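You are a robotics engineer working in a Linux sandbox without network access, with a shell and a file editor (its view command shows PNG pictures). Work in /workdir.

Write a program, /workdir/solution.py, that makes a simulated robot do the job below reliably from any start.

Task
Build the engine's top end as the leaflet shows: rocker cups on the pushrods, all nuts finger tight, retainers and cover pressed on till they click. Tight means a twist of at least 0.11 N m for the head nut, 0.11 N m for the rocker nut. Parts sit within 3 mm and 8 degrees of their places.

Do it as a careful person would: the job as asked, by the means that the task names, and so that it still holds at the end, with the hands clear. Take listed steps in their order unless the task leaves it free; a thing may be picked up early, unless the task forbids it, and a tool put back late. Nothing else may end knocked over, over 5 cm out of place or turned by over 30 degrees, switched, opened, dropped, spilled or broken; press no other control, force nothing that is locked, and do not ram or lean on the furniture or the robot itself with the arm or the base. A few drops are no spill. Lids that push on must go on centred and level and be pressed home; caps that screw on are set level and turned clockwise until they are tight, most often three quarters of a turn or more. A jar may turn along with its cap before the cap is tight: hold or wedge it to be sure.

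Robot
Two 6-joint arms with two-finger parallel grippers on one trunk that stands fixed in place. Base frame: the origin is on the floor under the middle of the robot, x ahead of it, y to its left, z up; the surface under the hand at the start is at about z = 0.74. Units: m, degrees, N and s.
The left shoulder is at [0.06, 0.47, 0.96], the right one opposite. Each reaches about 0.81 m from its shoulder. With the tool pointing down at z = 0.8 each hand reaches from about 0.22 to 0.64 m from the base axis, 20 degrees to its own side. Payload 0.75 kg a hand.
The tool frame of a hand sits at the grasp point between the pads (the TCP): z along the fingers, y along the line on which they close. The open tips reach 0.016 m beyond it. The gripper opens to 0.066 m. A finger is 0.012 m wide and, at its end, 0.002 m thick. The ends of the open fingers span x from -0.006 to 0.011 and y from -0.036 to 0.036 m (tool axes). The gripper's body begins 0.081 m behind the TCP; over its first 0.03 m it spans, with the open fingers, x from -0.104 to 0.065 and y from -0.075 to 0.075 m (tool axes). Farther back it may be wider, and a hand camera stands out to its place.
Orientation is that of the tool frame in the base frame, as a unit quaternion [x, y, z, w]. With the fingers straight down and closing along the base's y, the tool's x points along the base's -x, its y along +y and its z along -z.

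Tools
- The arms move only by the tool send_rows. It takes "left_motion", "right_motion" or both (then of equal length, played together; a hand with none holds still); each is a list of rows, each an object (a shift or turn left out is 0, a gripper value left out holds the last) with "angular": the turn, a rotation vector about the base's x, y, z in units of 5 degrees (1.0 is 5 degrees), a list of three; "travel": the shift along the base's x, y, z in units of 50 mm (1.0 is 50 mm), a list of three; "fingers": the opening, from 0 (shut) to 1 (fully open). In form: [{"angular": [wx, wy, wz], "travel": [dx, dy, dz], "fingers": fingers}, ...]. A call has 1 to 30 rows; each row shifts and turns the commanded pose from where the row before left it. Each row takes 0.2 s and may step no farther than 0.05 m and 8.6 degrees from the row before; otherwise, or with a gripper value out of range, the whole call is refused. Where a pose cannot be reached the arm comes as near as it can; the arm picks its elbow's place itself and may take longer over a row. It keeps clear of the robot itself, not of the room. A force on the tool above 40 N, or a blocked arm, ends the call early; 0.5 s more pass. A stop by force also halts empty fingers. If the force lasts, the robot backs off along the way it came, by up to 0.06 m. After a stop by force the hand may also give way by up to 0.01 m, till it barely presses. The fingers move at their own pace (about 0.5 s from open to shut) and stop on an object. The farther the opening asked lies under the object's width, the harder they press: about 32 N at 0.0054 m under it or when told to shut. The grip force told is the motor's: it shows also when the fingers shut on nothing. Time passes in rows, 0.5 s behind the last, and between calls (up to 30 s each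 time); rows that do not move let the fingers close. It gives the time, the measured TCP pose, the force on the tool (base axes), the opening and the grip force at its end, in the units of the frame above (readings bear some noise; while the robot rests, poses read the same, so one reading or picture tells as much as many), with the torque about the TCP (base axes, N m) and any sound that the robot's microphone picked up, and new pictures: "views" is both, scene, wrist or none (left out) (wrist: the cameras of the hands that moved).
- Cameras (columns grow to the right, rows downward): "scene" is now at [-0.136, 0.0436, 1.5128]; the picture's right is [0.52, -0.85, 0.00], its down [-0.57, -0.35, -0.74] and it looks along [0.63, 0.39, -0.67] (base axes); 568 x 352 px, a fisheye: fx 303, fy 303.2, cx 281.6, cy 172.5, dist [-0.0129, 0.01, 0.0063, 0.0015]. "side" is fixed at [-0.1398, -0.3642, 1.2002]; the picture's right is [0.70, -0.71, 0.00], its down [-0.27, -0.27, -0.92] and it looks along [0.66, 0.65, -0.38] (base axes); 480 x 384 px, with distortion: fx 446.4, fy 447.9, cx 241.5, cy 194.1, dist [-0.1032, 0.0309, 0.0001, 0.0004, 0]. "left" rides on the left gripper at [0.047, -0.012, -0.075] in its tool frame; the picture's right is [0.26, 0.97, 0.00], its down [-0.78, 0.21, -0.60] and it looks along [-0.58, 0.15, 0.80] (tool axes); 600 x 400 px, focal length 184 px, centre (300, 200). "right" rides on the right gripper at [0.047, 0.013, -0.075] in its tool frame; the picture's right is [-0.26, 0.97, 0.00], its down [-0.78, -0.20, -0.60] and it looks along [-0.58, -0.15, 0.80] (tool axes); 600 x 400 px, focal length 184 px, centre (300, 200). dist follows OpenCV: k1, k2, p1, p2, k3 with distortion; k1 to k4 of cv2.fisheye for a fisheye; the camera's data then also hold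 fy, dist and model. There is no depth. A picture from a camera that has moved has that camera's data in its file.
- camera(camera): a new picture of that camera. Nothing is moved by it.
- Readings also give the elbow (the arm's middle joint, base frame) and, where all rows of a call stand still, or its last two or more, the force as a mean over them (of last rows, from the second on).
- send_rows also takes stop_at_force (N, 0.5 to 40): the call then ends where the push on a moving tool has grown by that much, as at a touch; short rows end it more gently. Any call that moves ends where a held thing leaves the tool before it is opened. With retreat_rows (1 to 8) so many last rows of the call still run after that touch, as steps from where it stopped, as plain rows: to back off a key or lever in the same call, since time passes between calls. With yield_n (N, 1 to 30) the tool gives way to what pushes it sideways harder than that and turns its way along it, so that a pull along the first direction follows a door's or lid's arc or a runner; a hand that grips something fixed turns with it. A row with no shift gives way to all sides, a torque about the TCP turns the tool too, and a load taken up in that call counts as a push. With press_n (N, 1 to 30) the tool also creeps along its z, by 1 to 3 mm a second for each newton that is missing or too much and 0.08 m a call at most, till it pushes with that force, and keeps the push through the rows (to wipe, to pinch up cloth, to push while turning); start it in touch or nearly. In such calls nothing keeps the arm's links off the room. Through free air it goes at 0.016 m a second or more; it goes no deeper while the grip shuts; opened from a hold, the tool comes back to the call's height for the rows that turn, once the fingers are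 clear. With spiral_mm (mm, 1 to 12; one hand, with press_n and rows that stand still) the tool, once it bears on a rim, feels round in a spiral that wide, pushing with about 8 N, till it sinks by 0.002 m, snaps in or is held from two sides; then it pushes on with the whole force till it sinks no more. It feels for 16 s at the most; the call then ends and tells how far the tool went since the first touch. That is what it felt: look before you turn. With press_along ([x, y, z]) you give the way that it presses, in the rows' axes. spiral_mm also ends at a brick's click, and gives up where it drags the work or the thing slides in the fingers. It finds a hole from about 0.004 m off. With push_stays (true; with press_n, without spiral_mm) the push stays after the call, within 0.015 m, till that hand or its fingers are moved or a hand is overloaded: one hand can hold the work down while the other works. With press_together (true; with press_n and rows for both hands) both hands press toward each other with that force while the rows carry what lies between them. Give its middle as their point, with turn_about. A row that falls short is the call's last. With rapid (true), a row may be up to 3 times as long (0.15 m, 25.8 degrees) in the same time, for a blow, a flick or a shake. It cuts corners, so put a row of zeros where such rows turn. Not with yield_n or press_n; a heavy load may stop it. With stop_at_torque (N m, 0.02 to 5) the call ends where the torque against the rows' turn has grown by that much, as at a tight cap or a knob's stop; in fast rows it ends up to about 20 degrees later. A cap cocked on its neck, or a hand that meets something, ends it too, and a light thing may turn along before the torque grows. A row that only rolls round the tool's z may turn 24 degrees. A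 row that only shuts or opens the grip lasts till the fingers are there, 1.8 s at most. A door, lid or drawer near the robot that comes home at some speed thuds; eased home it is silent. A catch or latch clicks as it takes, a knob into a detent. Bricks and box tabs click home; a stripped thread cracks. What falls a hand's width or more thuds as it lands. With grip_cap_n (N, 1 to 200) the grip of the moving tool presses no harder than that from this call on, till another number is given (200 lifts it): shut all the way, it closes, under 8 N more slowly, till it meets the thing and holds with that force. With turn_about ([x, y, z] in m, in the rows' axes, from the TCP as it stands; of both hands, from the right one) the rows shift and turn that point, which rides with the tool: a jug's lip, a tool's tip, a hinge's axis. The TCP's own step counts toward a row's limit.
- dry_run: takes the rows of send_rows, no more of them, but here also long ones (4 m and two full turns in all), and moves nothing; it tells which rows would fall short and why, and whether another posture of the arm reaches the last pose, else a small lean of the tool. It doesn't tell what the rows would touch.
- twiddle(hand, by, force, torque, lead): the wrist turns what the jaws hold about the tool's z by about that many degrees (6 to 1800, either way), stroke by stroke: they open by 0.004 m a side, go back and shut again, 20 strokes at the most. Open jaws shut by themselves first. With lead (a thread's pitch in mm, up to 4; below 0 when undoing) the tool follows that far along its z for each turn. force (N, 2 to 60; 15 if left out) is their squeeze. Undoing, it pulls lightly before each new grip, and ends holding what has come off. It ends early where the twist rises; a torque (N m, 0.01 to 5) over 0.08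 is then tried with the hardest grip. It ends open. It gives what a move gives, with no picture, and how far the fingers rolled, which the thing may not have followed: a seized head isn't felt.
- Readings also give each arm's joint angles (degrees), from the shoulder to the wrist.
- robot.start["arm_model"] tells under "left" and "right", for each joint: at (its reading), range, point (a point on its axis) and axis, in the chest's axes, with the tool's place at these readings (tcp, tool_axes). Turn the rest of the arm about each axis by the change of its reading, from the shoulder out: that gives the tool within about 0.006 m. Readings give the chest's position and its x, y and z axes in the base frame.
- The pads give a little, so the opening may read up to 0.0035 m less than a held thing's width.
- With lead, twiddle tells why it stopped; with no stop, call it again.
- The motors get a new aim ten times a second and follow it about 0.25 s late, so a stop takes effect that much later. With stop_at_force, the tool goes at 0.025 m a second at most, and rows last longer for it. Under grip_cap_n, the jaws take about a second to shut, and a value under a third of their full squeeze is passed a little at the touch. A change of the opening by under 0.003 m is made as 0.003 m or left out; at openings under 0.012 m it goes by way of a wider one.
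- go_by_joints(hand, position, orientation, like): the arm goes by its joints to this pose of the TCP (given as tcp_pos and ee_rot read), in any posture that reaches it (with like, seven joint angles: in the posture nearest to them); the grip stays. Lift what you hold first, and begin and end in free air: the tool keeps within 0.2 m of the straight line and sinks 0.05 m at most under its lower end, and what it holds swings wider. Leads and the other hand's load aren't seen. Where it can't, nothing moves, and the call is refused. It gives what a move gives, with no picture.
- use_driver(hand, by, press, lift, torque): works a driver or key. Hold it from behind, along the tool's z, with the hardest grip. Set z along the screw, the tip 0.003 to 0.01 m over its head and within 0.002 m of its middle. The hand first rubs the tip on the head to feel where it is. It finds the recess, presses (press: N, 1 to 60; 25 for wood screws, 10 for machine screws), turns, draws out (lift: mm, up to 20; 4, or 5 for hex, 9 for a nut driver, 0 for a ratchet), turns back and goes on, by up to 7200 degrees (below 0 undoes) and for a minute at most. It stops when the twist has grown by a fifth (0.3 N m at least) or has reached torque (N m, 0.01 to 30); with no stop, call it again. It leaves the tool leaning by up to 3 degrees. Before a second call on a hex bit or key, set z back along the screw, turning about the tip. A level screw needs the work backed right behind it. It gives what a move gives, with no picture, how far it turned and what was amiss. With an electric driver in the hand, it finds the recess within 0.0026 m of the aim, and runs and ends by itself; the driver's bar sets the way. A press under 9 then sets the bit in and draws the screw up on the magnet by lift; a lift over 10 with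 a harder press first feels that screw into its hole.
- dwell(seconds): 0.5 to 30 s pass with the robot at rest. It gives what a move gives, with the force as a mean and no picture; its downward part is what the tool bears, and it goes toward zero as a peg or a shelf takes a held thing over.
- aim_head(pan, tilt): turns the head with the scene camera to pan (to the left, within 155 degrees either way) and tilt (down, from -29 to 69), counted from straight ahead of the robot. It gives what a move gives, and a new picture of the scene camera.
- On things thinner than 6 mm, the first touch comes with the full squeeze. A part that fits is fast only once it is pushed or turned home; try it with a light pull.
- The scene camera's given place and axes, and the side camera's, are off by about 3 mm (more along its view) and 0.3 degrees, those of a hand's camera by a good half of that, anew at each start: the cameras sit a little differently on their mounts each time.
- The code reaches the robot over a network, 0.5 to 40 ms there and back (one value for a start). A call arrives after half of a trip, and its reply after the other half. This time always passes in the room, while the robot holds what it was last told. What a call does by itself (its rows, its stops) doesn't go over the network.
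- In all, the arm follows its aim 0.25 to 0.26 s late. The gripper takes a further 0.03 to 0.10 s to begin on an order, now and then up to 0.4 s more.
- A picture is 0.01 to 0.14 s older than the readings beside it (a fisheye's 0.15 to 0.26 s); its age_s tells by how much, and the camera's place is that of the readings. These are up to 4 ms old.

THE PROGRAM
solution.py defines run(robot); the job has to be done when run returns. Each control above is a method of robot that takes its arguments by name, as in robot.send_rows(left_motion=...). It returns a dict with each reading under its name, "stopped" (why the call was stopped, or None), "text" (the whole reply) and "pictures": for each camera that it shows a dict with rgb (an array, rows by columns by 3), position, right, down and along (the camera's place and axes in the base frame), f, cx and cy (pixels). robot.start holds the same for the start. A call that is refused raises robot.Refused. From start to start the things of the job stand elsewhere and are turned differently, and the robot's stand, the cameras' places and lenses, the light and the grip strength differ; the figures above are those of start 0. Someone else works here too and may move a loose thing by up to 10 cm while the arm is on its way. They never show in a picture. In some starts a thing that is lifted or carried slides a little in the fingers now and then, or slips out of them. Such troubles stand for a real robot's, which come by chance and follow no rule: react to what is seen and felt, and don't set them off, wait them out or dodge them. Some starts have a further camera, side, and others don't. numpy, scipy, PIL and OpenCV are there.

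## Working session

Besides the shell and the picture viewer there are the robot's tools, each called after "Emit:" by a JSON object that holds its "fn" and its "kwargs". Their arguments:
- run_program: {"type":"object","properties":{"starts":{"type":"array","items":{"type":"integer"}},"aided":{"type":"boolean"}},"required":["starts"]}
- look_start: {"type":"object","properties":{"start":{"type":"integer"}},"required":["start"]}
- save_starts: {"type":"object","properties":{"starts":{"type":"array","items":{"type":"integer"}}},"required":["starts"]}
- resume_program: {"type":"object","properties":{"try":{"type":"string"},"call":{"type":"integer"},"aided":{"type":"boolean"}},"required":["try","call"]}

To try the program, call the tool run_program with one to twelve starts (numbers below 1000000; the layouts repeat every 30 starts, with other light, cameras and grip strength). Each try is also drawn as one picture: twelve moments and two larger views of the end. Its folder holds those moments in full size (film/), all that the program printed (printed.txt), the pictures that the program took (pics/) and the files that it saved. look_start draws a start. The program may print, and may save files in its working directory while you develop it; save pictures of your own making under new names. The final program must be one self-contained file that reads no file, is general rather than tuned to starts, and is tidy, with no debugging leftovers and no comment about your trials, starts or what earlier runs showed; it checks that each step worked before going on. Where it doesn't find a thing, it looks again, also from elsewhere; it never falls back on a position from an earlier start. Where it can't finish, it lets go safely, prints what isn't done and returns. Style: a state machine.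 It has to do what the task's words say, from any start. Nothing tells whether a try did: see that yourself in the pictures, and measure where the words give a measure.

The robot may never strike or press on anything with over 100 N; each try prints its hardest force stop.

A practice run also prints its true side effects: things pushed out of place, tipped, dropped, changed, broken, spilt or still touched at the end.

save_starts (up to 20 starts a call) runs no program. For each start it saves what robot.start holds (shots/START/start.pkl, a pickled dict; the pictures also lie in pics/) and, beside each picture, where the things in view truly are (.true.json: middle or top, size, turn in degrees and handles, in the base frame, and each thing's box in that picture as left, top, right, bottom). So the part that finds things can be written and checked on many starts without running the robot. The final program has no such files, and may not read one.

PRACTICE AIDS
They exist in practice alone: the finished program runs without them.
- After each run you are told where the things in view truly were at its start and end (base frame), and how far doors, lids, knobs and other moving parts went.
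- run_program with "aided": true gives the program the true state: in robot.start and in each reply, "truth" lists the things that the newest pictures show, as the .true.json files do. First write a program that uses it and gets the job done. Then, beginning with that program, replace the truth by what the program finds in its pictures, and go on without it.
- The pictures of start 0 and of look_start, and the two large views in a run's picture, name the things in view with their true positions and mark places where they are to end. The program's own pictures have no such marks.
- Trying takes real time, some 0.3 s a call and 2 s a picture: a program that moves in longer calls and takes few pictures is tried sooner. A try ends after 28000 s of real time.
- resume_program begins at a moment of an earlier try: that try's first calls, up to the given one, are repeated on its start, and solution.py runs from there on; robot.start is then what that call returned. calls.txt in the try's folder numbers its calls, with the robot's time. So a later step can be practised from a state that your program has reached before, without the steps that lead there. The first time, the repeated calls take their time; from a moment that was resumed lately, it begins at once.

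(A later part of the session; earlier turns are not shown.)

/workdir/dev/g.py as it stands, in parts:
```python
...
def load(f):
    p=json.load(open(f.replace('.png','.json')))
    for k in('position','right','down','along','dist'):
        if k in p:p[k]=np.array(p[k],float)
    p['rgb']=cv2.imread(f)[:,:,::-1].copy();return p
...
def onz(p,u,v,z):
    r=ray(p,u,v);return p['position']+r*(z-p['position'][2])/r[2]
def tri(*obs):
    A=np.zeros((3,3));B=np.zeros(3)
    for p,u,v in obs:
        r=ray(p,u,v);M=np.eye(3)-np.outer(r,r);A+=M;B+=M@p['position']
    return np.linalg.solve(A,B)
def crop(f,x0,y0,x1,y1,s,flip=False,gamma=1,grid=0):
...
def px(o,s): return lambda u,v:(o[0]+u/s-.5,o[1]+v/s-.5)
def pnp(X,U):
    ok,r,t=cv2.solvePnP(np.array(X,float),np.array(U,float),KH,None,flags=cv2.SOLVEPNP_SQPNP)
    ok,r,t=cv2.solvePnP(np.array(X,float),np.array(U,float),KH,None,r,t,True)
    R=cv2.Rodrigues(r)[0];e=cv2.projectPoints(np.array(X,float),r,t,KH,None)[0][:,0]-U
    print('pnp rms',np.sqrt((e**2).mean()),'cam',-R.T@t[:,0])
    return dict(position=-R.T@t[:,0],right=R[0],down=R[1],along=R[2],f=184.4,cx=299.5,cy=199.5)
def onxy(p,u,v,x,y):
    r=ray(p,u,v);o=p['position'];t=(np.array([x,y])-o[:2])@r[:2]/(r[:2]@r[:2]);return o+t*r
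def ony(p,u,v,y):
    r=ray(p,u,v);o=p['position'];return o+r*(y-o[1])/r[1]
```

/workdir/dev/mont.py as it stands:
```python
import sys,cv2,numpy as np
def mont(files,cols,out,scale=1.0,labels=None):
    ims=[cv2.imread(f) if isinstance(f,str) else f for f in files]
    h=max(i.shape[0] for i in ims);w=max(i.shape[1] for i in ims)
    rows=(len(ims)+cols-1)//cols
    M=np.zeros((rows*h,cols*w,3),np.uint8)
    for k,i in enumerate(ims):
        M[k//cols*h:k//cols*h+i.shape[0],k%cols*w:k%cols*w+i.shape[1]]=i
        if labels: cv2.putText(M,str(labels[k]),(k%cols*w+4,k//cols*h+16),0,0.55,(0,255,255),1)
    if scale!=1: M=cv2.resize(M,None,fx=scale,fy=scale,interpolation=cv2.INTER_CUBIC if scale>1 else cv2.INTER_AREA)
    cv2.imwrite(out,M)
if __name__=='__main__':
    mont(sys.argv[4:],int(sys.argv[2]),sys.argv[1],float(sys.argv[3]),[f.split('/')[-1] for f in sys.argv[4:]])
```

View /workdir/tmp/m.png

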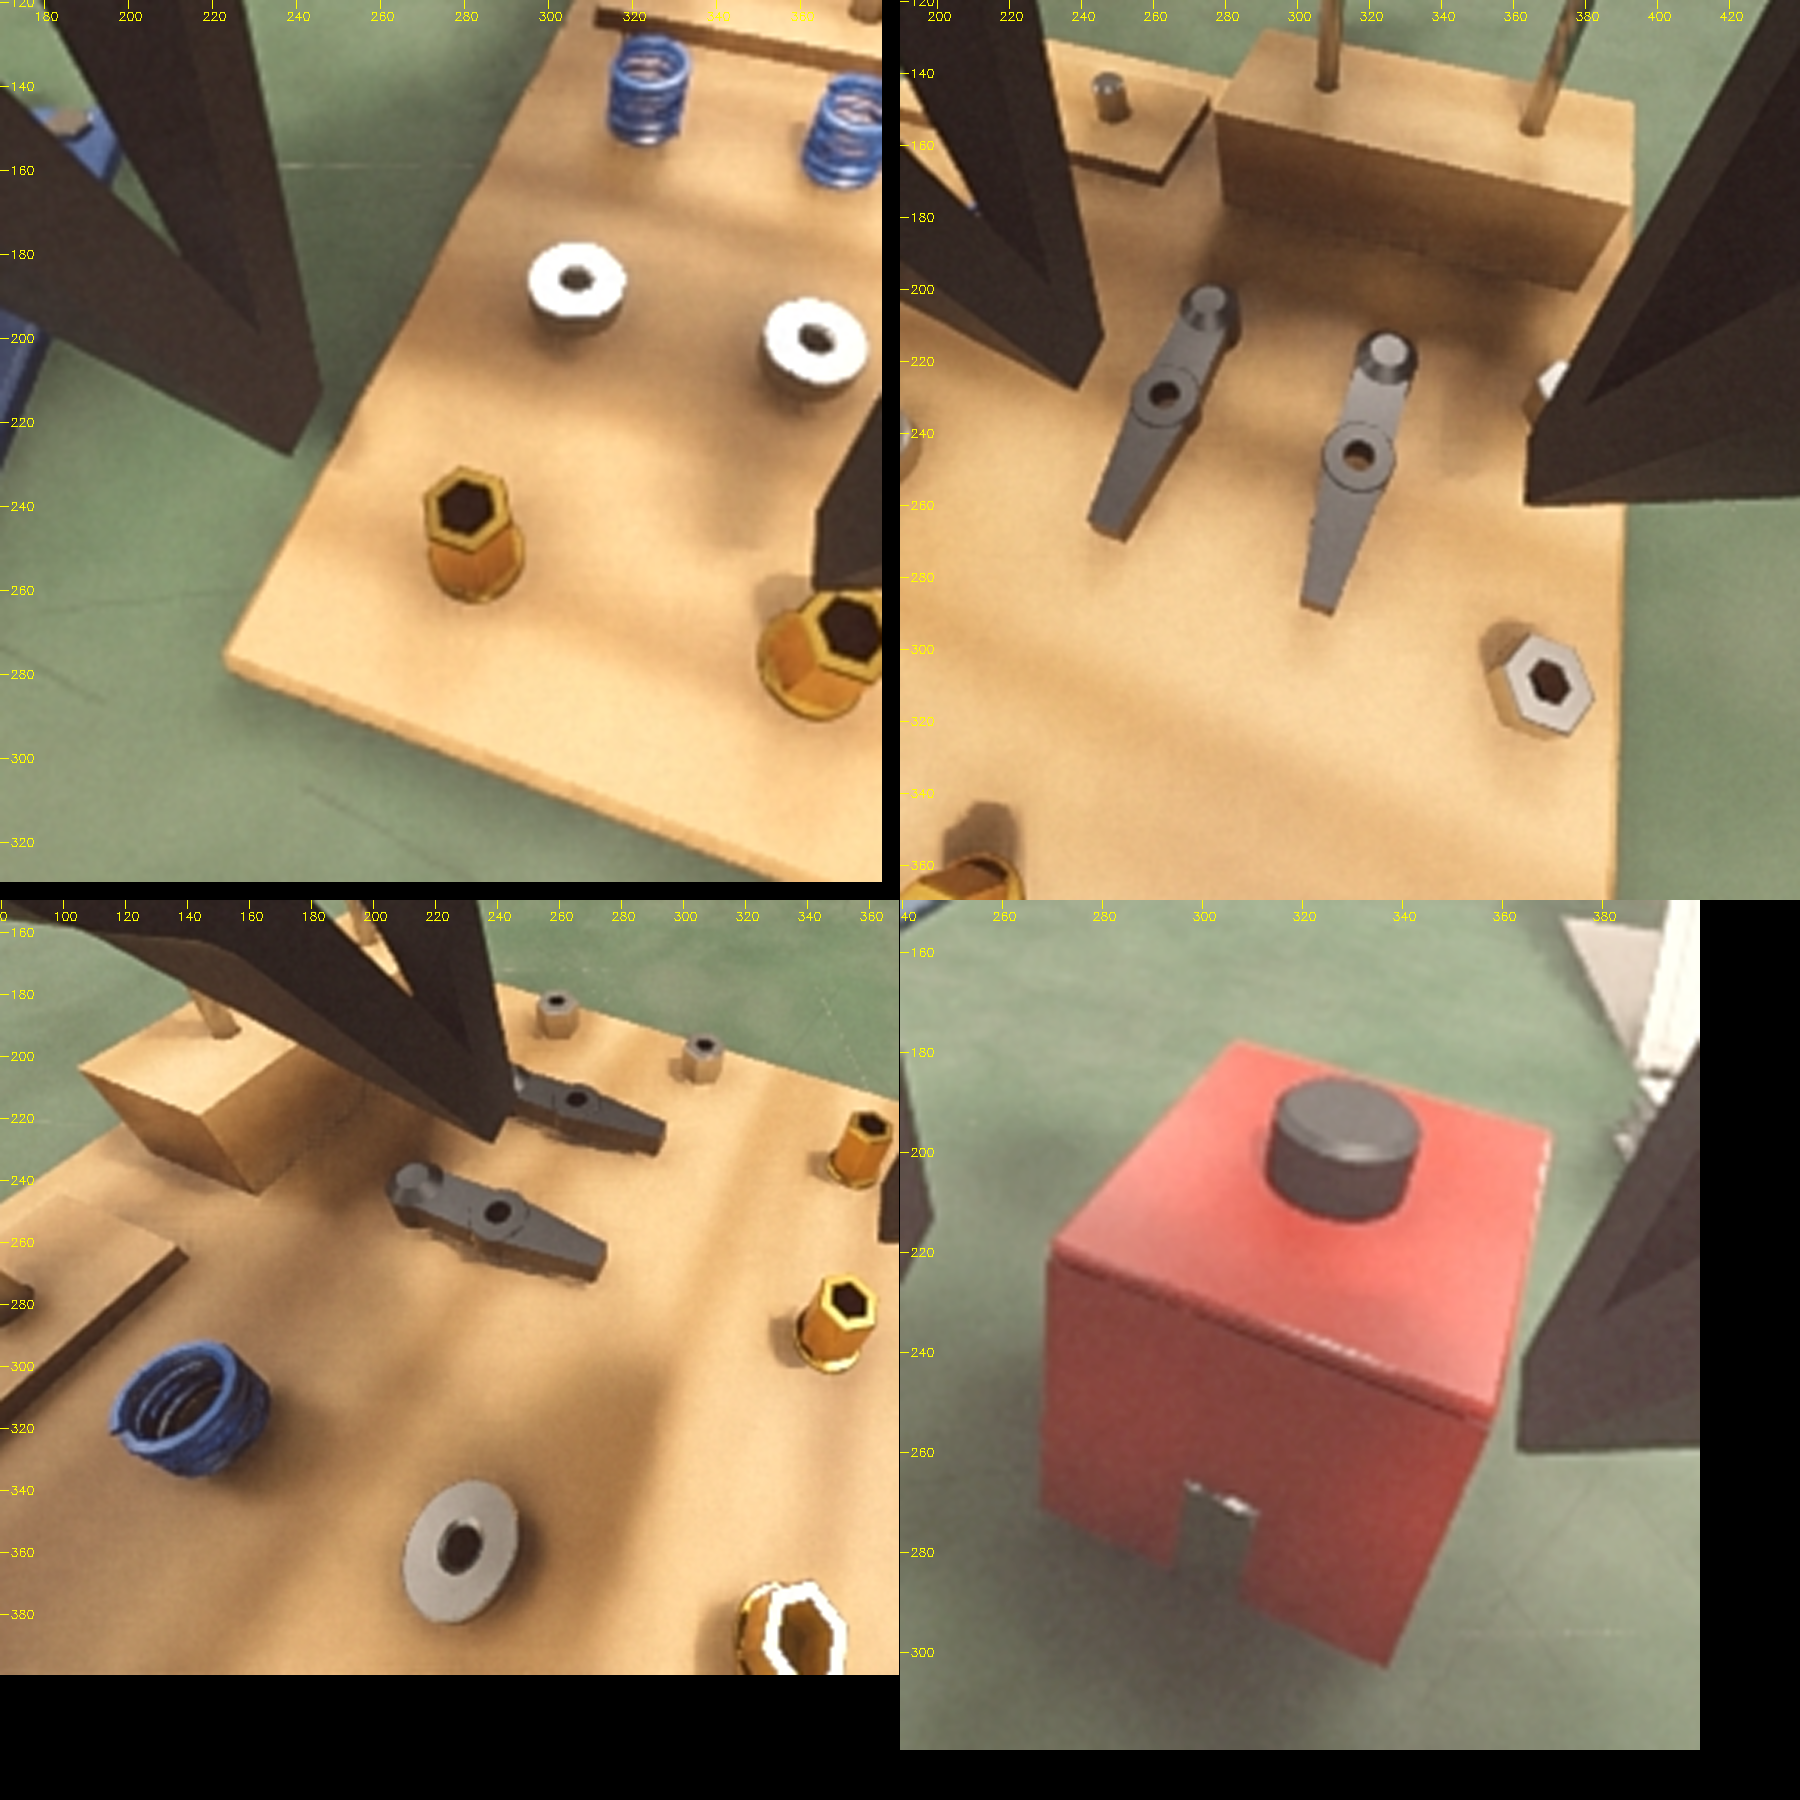

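```bash
cd /workdir/dev && python3 - <<'E'
from g import *
np.set_printoptions(precision=1)
fa=px((200,30),4.5);f=lambda u,v:fa(u,v-832)
P=pnp([[54,-10,0],[-54,-10,0],[54,43,0],[-54,43,0],[54,-43,0],[-54,-43,0]],[f(176,1236),f(701,1255),f(212,1468),f(655,1483),f(146,1044),f(738,1066)])
fb=px((220,110),5.2);f2=lambda u,v:fb(u-918,v-832)
Q=pnp([[-54,-10,0],[-54,43,0],[-54,-43,0],[-62,-52,0],[54,-10,0],[54,43,0]],[f2(1512,1252),f2(1475,1372),f2(1546,1143),f2(1613,1109),f2(955,1197),f2(1030,1323)])
for n,a,b in(('plate',(630,1085),(1417,1168)),('plate',(253,1072),(1007,1131)),('vtop',(564,1217),(1312,1386)),('vtop',(303,1208),(1052,1355)),('guide top',(553,1186),(1330,1250)),('stud top',(561,1410),(1300,1550)),('stud top',(295,1400),(1059,1520)),('collar top',(554,1368),(1315,1458)),('ped',(584,1293),(1367,1370)),('fin',(839,971),(1664,1087))):print(n,tri((P,*f(*a)),(Q,*f2(*b))))
print('ped',[onz(P,*f(*u),30) for u in((440,1290),(440,1376),(584,1300),(292,1290))],onz(P,*f(440,1266),6))
print('guide',onz(P,*f(520,1186),12),onz(P,*f(586,1186),12),'collar',onz(P,*f(516,1345),32),onz(P,*f(584,1345),32), 'stud',ony(Q,*f2(1287,1520),3),ony(Q,*f2(1315,1520),3),'stem',ony(Q,*f2(1306,1330),-24),ony(Q,*f2(1337,1330),-24))
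print('TRAY')
def fl(o,s,off): 
    a=px(o,s);return lambda u,v:np.array([599,399])-a(u-off[0],v-off[1])
f=fl((170,120),4.2,(0,0))
P=pnp([[-87,0,22],[-29,0,22],[-87,60,8],[-37,60,8],[-87,120,22],[-37,120,22]],[f(466,507),f(850,628),f(576,279),f(816,341),f(653,62),f(862,100)])
print('corner',onz(P,*f(224,655),0),onz(P,*f(570,0),0),onz(P,*f(850,872),0),'holder',onxy(P,*f(595,28),-107,165),onz(P,*f(595,28),0),onz(P,*f(880,72),0))
print('nut',[onz(P,*f(*u),22) for u in((461,466),(501,476),(510,518),(477,552),(432,540),(423,497),(465,480),(490,488),(495,514),(472,533),(443,526),(437,499))],onz(P,*f(524,555),1),onz(P,*f(480,602),0))
print('ret',[onz(P,*f(*u),8) for u in((763,335),(868,345),(799,336),(833,342))])
f=fl((190,120),3.6,(900,0))
P=pnp([[-37,180,20],[110,60,14],[33,180,40],[88,180,40],[23,92,12],[68,92,12]],[f(1107,82),f(1550,684),f(1327,88),f(1532,131),f(1164,393),f(1359,454)])
print('holder',onz(P,*f(1578,292),0),onz(P,*f(1225,207),0),onz(P,*f(1162,186),0),onz(P,*f(1615,880),0),onz(P,*f(1626,540),0))
b=onz(P,*f(1578,292),0);print(onxy(P,*f(1627,206),*b[:2]));b=onz(P,*f(1162,186),0);print(onxy(P,*f(1162,171),*b[:2]))
print([onz(P,*f(*u),40) for u in((1627,206),(1634,103),(1263,29),(1214,109))],onz(P,*f(1210,92),8))
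print('rocker',[onz(P,*f(*u),12) for u in((1359,454),(1322,452),(1396,460),(1343,452),(1376,458),(1301,598),(1334,605),(1357,355),(1418,363),(1348,410),(1402,418))],onz(P,*f(1387,351),15),onz(P,*f(1387,332),12))
print('rnut',[onz(P,*f(*u),14) for u in((1532,632),(1575,645),(1595,694),(1569,735),(1525,722),(1505,672),(1530,680),(1571,688))])
print('COVER')
f=fl((240,150),5,(900,900))
for w,l in((74,86),(76,88),(72,84)):
  for H in(80,85):
    P=pnp([[-w/2,-l/2,H],[w/2,-l/2,H],[w/2,l/2,H],[-w/2,l/2,H],[-w/2,-l/2,0],[w/2,-l/2,0]],[f(1050,1243),f(1496,1408),f(1553,1132),f(1238,1040),f(1039,1506),f(1390,1670)])
    print(w,l,H,onxy(P,*f(1346,1118),0,0),onz(P,*f(1270,1112),H+16),onz(P,*f(1422,1127),H+16),ony(P,*f(1186,1482),-l/2),ony(P,*f(1260,1512),-l/2))
c=load('../runs/006_start0/pics/284_left.png');print(c['position'])
E
```

```text
pnp rms 0.05721284489227328 cam [ -3.6 -53.  180.4]
pnp rms 0.09745345219746673 cam [ -31.5 -163.3   99. ]
plate [-34.  -39.7   5. ]
plate [ 33.5 -39.5   5.3]
vtop [-20.9 -24.   37.7]
vtop [ 21.1 -23.9  37.3]
guide top [-21.  -24.1  12.2]
stud top [-21.1   0.1  57.6]
stud top [20.9  0.  57.4]
collar top [-21.4  -0.5  41.1]
ped [-28.1  -9.   26.7]
fin [-68.2 -57.3  -0.4]
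ped [array([-1. , -9.8, 30. ]), array([-1.4,  6. , 30. ]), array([-26.6,  -8.9,  30. ]), array([25.3, -8.9, 30. ])] [-0.5 -7.6  6. ]
guide [-15.  -23.8  12. ] [-27.1 -24.2  12. ] collar [-15.   -1.1  32. ] [-27.3  -1.5  32. ] stud [-18.    3.   51.9] [-22.9   3.   51.3] stem [-18.9 -24.   28. ] [-23.9 -24.   27.4]
TRAY
pnp rms 0.2876903498488827 cam [-59.9 -42.1 134.4]
corner [-120.7  -28.5    0. ] [-123.6  174.3    0. ] [-19.7 -26.3   0. ] holder [-112.4  163.6   -0.9] [-112.   162.3    0. ] [-29.4 166.5   0. ]
nut [array([-90.3,   6.2,  22. ]), array([-83.7,   6.5,  22. ]), array([-79.9,   0.4,  22. ]), array([-82.8,  -6.2,  22. ]), array([-89.9,  -6.6,  22. ]), array([-94. ,  -0.6,  22. ]), array([-88.8,   4.1,  22. ]), array([-84.6,   4.1,  22. ]), array([-82.3,   0.3,  22. ]), array([-84.6,  -3.7,  22. ]), array([-89.2,  -4. ,  22. ]), array([-91.8,  -0.2,  22. ])] [-79.    2.6   1. ] [-83.6  -7.2   0. ]
ret [array([-47.2,  58.1,   8. ]), array([-26.9,  62.1,   8. ]), array([-40.3,  60.1,   8. ]), array([-33.6,  60.7,   8. ])]
pnp rms 0.6344736670046001 cam [ 64.5  25.7 144.2]
holder [116.5 168.3   0. ] [  9.1 163.1   0. ] [-12.5 164.6   0. ] [127.6  38.2   0. ] [129.8  98.    0. ]
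[115.3 168.8  33.7]
[-12.1 164.8   6.1]
[array([112.4, 160.6,  40. ]), array([114.6, 205.6,  40. ]), array([  7.7, 198.5,  40. ]), array([  8.9, 157.1,  40. ])] [-13.  205.8   8. ]
rocker [array([67.9, 91.9, 12. ]), array([60.2, 89.7, 12. ]), array([75.8, 93.2, 12. ]), array([64.5, 91.2, 12. ]), array([71.6, 92.2, 12. ]), array([64.6, 60.3, 12. ]), array([70.8, 61.1, 12. ]), array([ 61.3, 116.4,  12. ]), array([ 75.7, 119.3,  12. ]), array([ 63. , 101.4,  12. ]), array([ 75. , 103.6,  12. ])] [ 67.8 117.9  15. ] [ 66.6 125.6  12. ]
rnut [array([106.4,  67.7,  14. ]), array([114.2,  68. ,  14. ]), array([117.9,  61.2,  14. ]), array([113.8,  53.6,  14. ]), array([106.4,  53.2,  14. ]), array([102.3,  59.6,  14. ]), array([106.7,  59.8,  14. ]), array([113.8,  60.8,  14. ])]
COVER
pnp rms 1.2810002136012495 cam [  21.8 -145.5  184.1]
74 86 80 [-0.7 -0.1 93.3] [-12.6 -10.   96. ] [13.   0.4 96. ] [ -7.7 -43.   32.2] [  7.2 -43.   33. ]
pnp rms 1.8922722664795297 cam [  21.  -145.   192.3]
74 86 85 [-0.8 -0.1 98.3] [-12.8 -10.  101. ] [ 12.9   0.4 101. ] [ -8.  -43.   35.3] [  7.2 -43.   36.1]
pnp rms 0.9992603181858059 cam [  22.8 -149.2  185.5]
76 88 80 [-0.6 -0.1 93.8] [-13.   -9.5  96. ] [13.3  1.2 96. ] [ -7.8 -44.   31.7] [  7.4 -44.   32.5]
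pnp rms 1.604393631183632 cam [  21.9 -148.8  193.7]
76 88 85 [-0.7 -0.1 98.7] [-13.2  -9.6 101. ] [ 13.3   1.1 101. ] [ -8.1 -44.   34.8] [  7.4 -44.   35.6]
pnp rms 1.5782330692988664 cam [  20.8 -141.7  182.7]
72 84 80 [-0.7 -0.1 92.9] [-12.2 -10.5  96. ] [12.6 -0.4 96. ] [ -7.6 -42.   32.7] [  7.  -42.   33.5]
pnp rms 2.1891089939242443 cam [  20.1 -141.2  190.9]
72 84 85 [-0.8 -0.1 97.8] [-12.5 -10.4 101. ] [ 12.6  -0.3 101. ] [ -7.9 -42.   35.8] [  7.  -42.   36.6]
[0.3 0.7 0.9]
```

```bash
cd /workdir/dev && python3 - <<'E'
from g import *
A='../runs/006_start0/pics/%03d_left.png'
mont([crop(A%k,0,100,600,400,1.55,grid=20,gamma=.5) for k in (299,301,303,305)],2,'../tmp/m.png')
E
```

```text
(no output)
```

View /workdir/tmp/m.png

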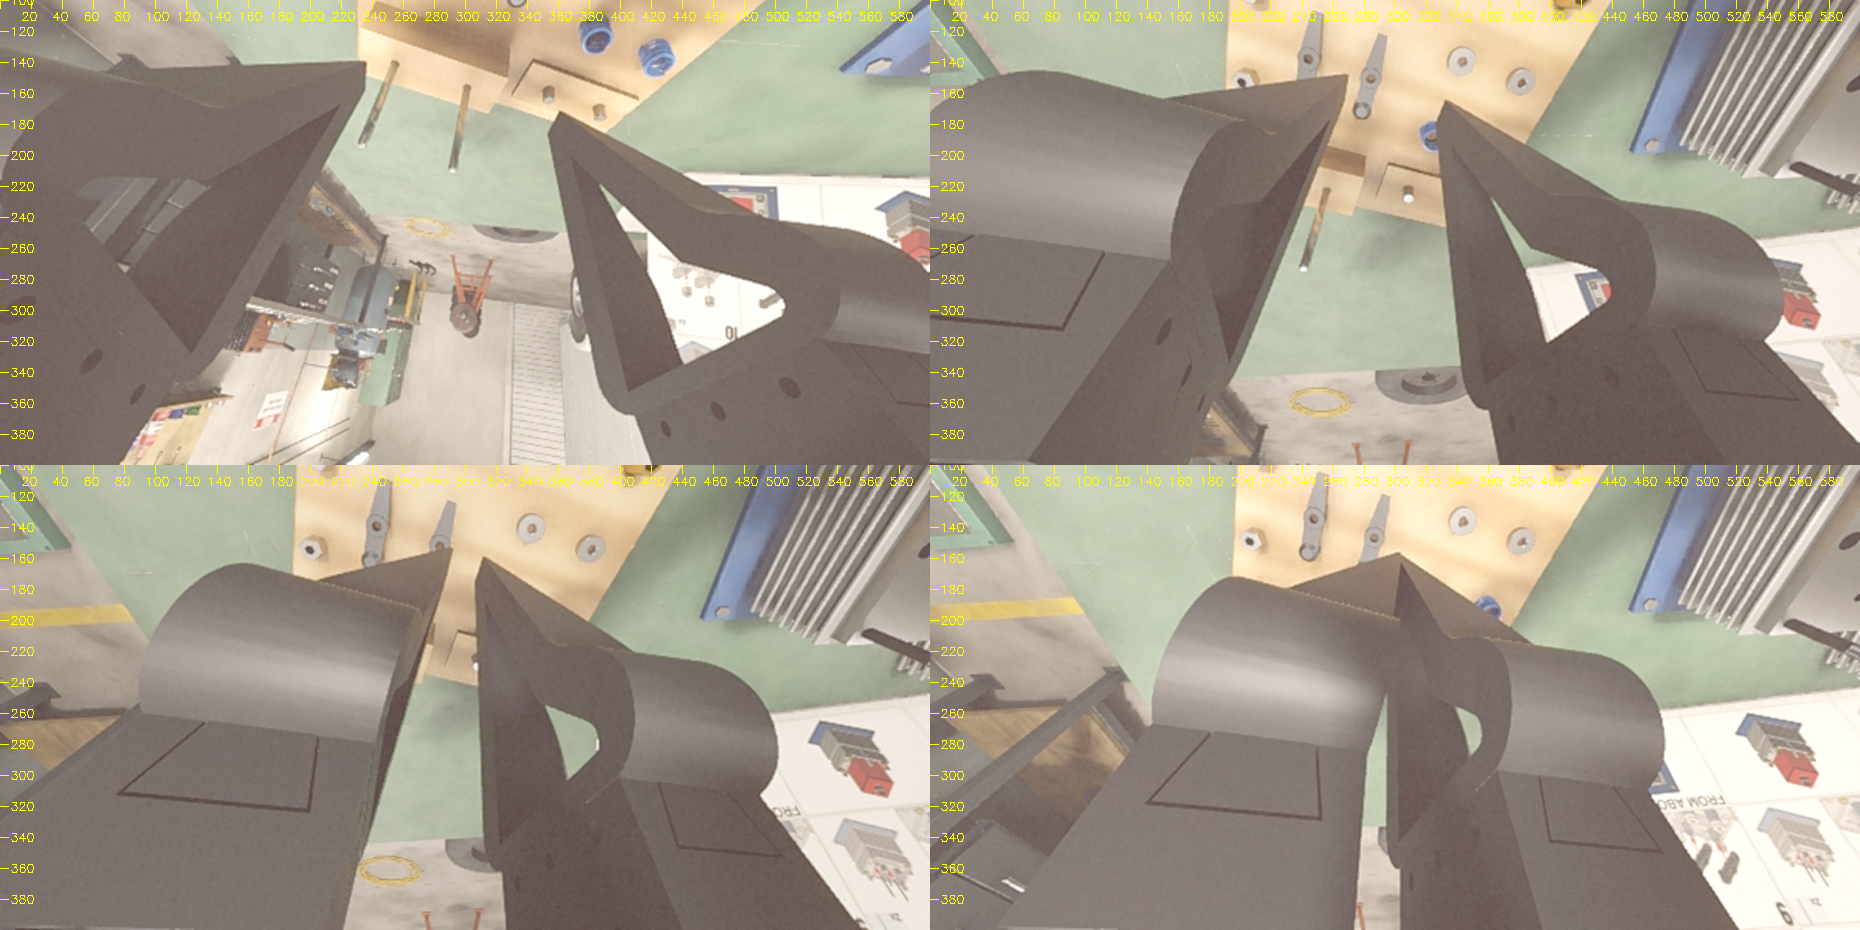

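```bash
cd /workdir/dev && python3 - <<'E'
from g import *
np.set_printoptions(precision=4)
Rs=[];ts=[]
for i in range(30):
    d=pickle.load(open(f'../shots/{i}/start.pkl','rb'));p=d['pictures']['left']
    R=Rot.from_quat(d['left_ee_rot']).as_matrix();Rs.append(R.T@np.array([p['right'],p['down'],p['along']]).T);ts.append(R.T@(p['position']-d['left_tcp_pos']))
print(np.mean(Rs,0),np.std(Rs,0),np.mean(ts,0),np.std(ts,0))
Rm=np.mean(Rs,0);c=dict(position=np.mean(ts,0)*1000,right=Rm[:,0],down=Rm[:,1],along=Rm[:,2],f=184.4,cx=299.5,cy=199.5)
np.set_printoptions(precision=1)
F=lambda k:(lambda u,v:(( u-(k%2)*930)/1.55-.5,100+(v-(k//2)*465)/1.55-.5))
gaps=[65.9,33.1,10.1,0]
def stereo(sg,*obs):
    o=[]
    for k,u,v in obs:
        cc=dict(c);cc['position']=c['position']-[0,sg*gaps[k]/2,0];o.append((cc,*F(k)(u,v)))
    return tri(*o)
print('L tip x+',stereo(-1,(0,365,62),(1,1348,74),(2,451,548)),'L tip x-',stereo(-1,(0,365,88),(1,1345,98)))
print('R tip x+',stereo(1,(0,559,111),(1,1445,100),(2,482,557)),'R tip x-',stereo(1,(0,548,133),(1,1437,122),(2,476,578)))
print('R base x-',stereo(1,(0,603,400),(1,1471,398),(2,487,858)))
print('R hole',stereo(1,(0,684,362),(1,1547,342),(2,568,782)),stereo(1,(0,680,261),(1,1532,247),(2,548,703)))
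print('R knee',stereo(1,(0,690,199),(1,1548,188)))
print('R plate',stereo(1,(1,1675,329),(2,662,783),(3,1543,776)),stereo(1,(1,1700,390),(2,679,847),(3,1548,840)),stereo(1,(1,1799,400),(2,785,858),(3,1663,853)))
print('R bump end',stereo(1,(1,1768,343),(2,760,795),(3,1650,789)),'inner',stereo(1,(0,818,338),(1,1640,325),(2,620,778),(3,1505,771)))
print('R bump low outer',stereo(1,(1,1695,210),(2,705,661),(3,1592,655)))
print('L bump inner',stereo(-1,(1,1172,260),(2,378,743),(3,1368,751)),'L bump end',stereo(-1,(2,140,712),(3,1152,725)),'low',stereo(-1,(1,1040,71),(2,243,563),(3,1235,577)))
print('L plate',stereo(-1,(1,1063,329),(2,310,811),(3,1321,819)),stereo(-1,(2,118,795),(3,1147,803)))
for u in((365,62),(365,88),(205,352),(335,105),(190,350)):print(ony(c,*F(0)(*u),-33))
for u in((559,111),(548,133),(603,400),(628,412),(575,157),(628,390)):print(ony(c,*F(0)(*u),33))
# tips over starts
ims=[]
for i in range(12):
    im=cv2.imread(f'../shots/{i}/pics/000_left.png');ims.append(crop(im,215,125,385,200,2.5,gamma=.6))
mont(ims,4,'../tmp/m.png')
E
```

```text
[[ 0.2563 -0.7756 -0.5768]
 [ 0.9666  0.2055  0.1531]
 [-0.0002 -0.5968  0.8024]] [[0.001  0.0009 0.0011]
 [0.0003 0.0013 0.0007]
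 [0.0011 0.0011 0.0009]] [ 0.0472 -0.0124 -0.0756] [0.0005 0.0004 0.0001]
L tip x+ [10.  -2.1 14.4] L tip x- [ 2.  -1.3 12.8]
R tip x+ [10.1 -1.7 13.2] R tip x- [ 1.  -1.2 14. ]
R base x- [-26.2   7.2 -56.8]
R hole [ -7.6  17.5 -51.4] [  9.7   7.7 -43.2]
R knee [ 18.1   9.5 -34.6]
R plate [ 21.8  10.3 -61.6] [ 21.3   8.6 -67.1] [ 22.1  19.7 -67.4]
R bump end [ 22.1  23.  -61.7] inner [ 20.5   6.7 -61. ]
R bump low outer [ 29.   19.4 -48.4]
L bump inner [ 21.9  -8.5 -61.7] L bump end [ 25.8 -24.2 -64. ] low [ 30.2 -24.4 -50.5]
L plate [ 22.2 -11.7 -67.4] [ 25.2 -21.8 -68.5]
[ 13.3 -33.    5.8]
[  4.4 -33.    7.5]
[ -0.2 -33.  -61.8]
[ 11.6 -33.  -17.7]
[  3.5 -33.  -62.8]
[ 8.6 33.  16.9]
[-1.  33.  16.6]
[-16.6  33.  -59. ]
[-10.5  33.  -62. ]
[ 5.4 33.  -6.7]
[ -8.4  33.  -59.4]
```

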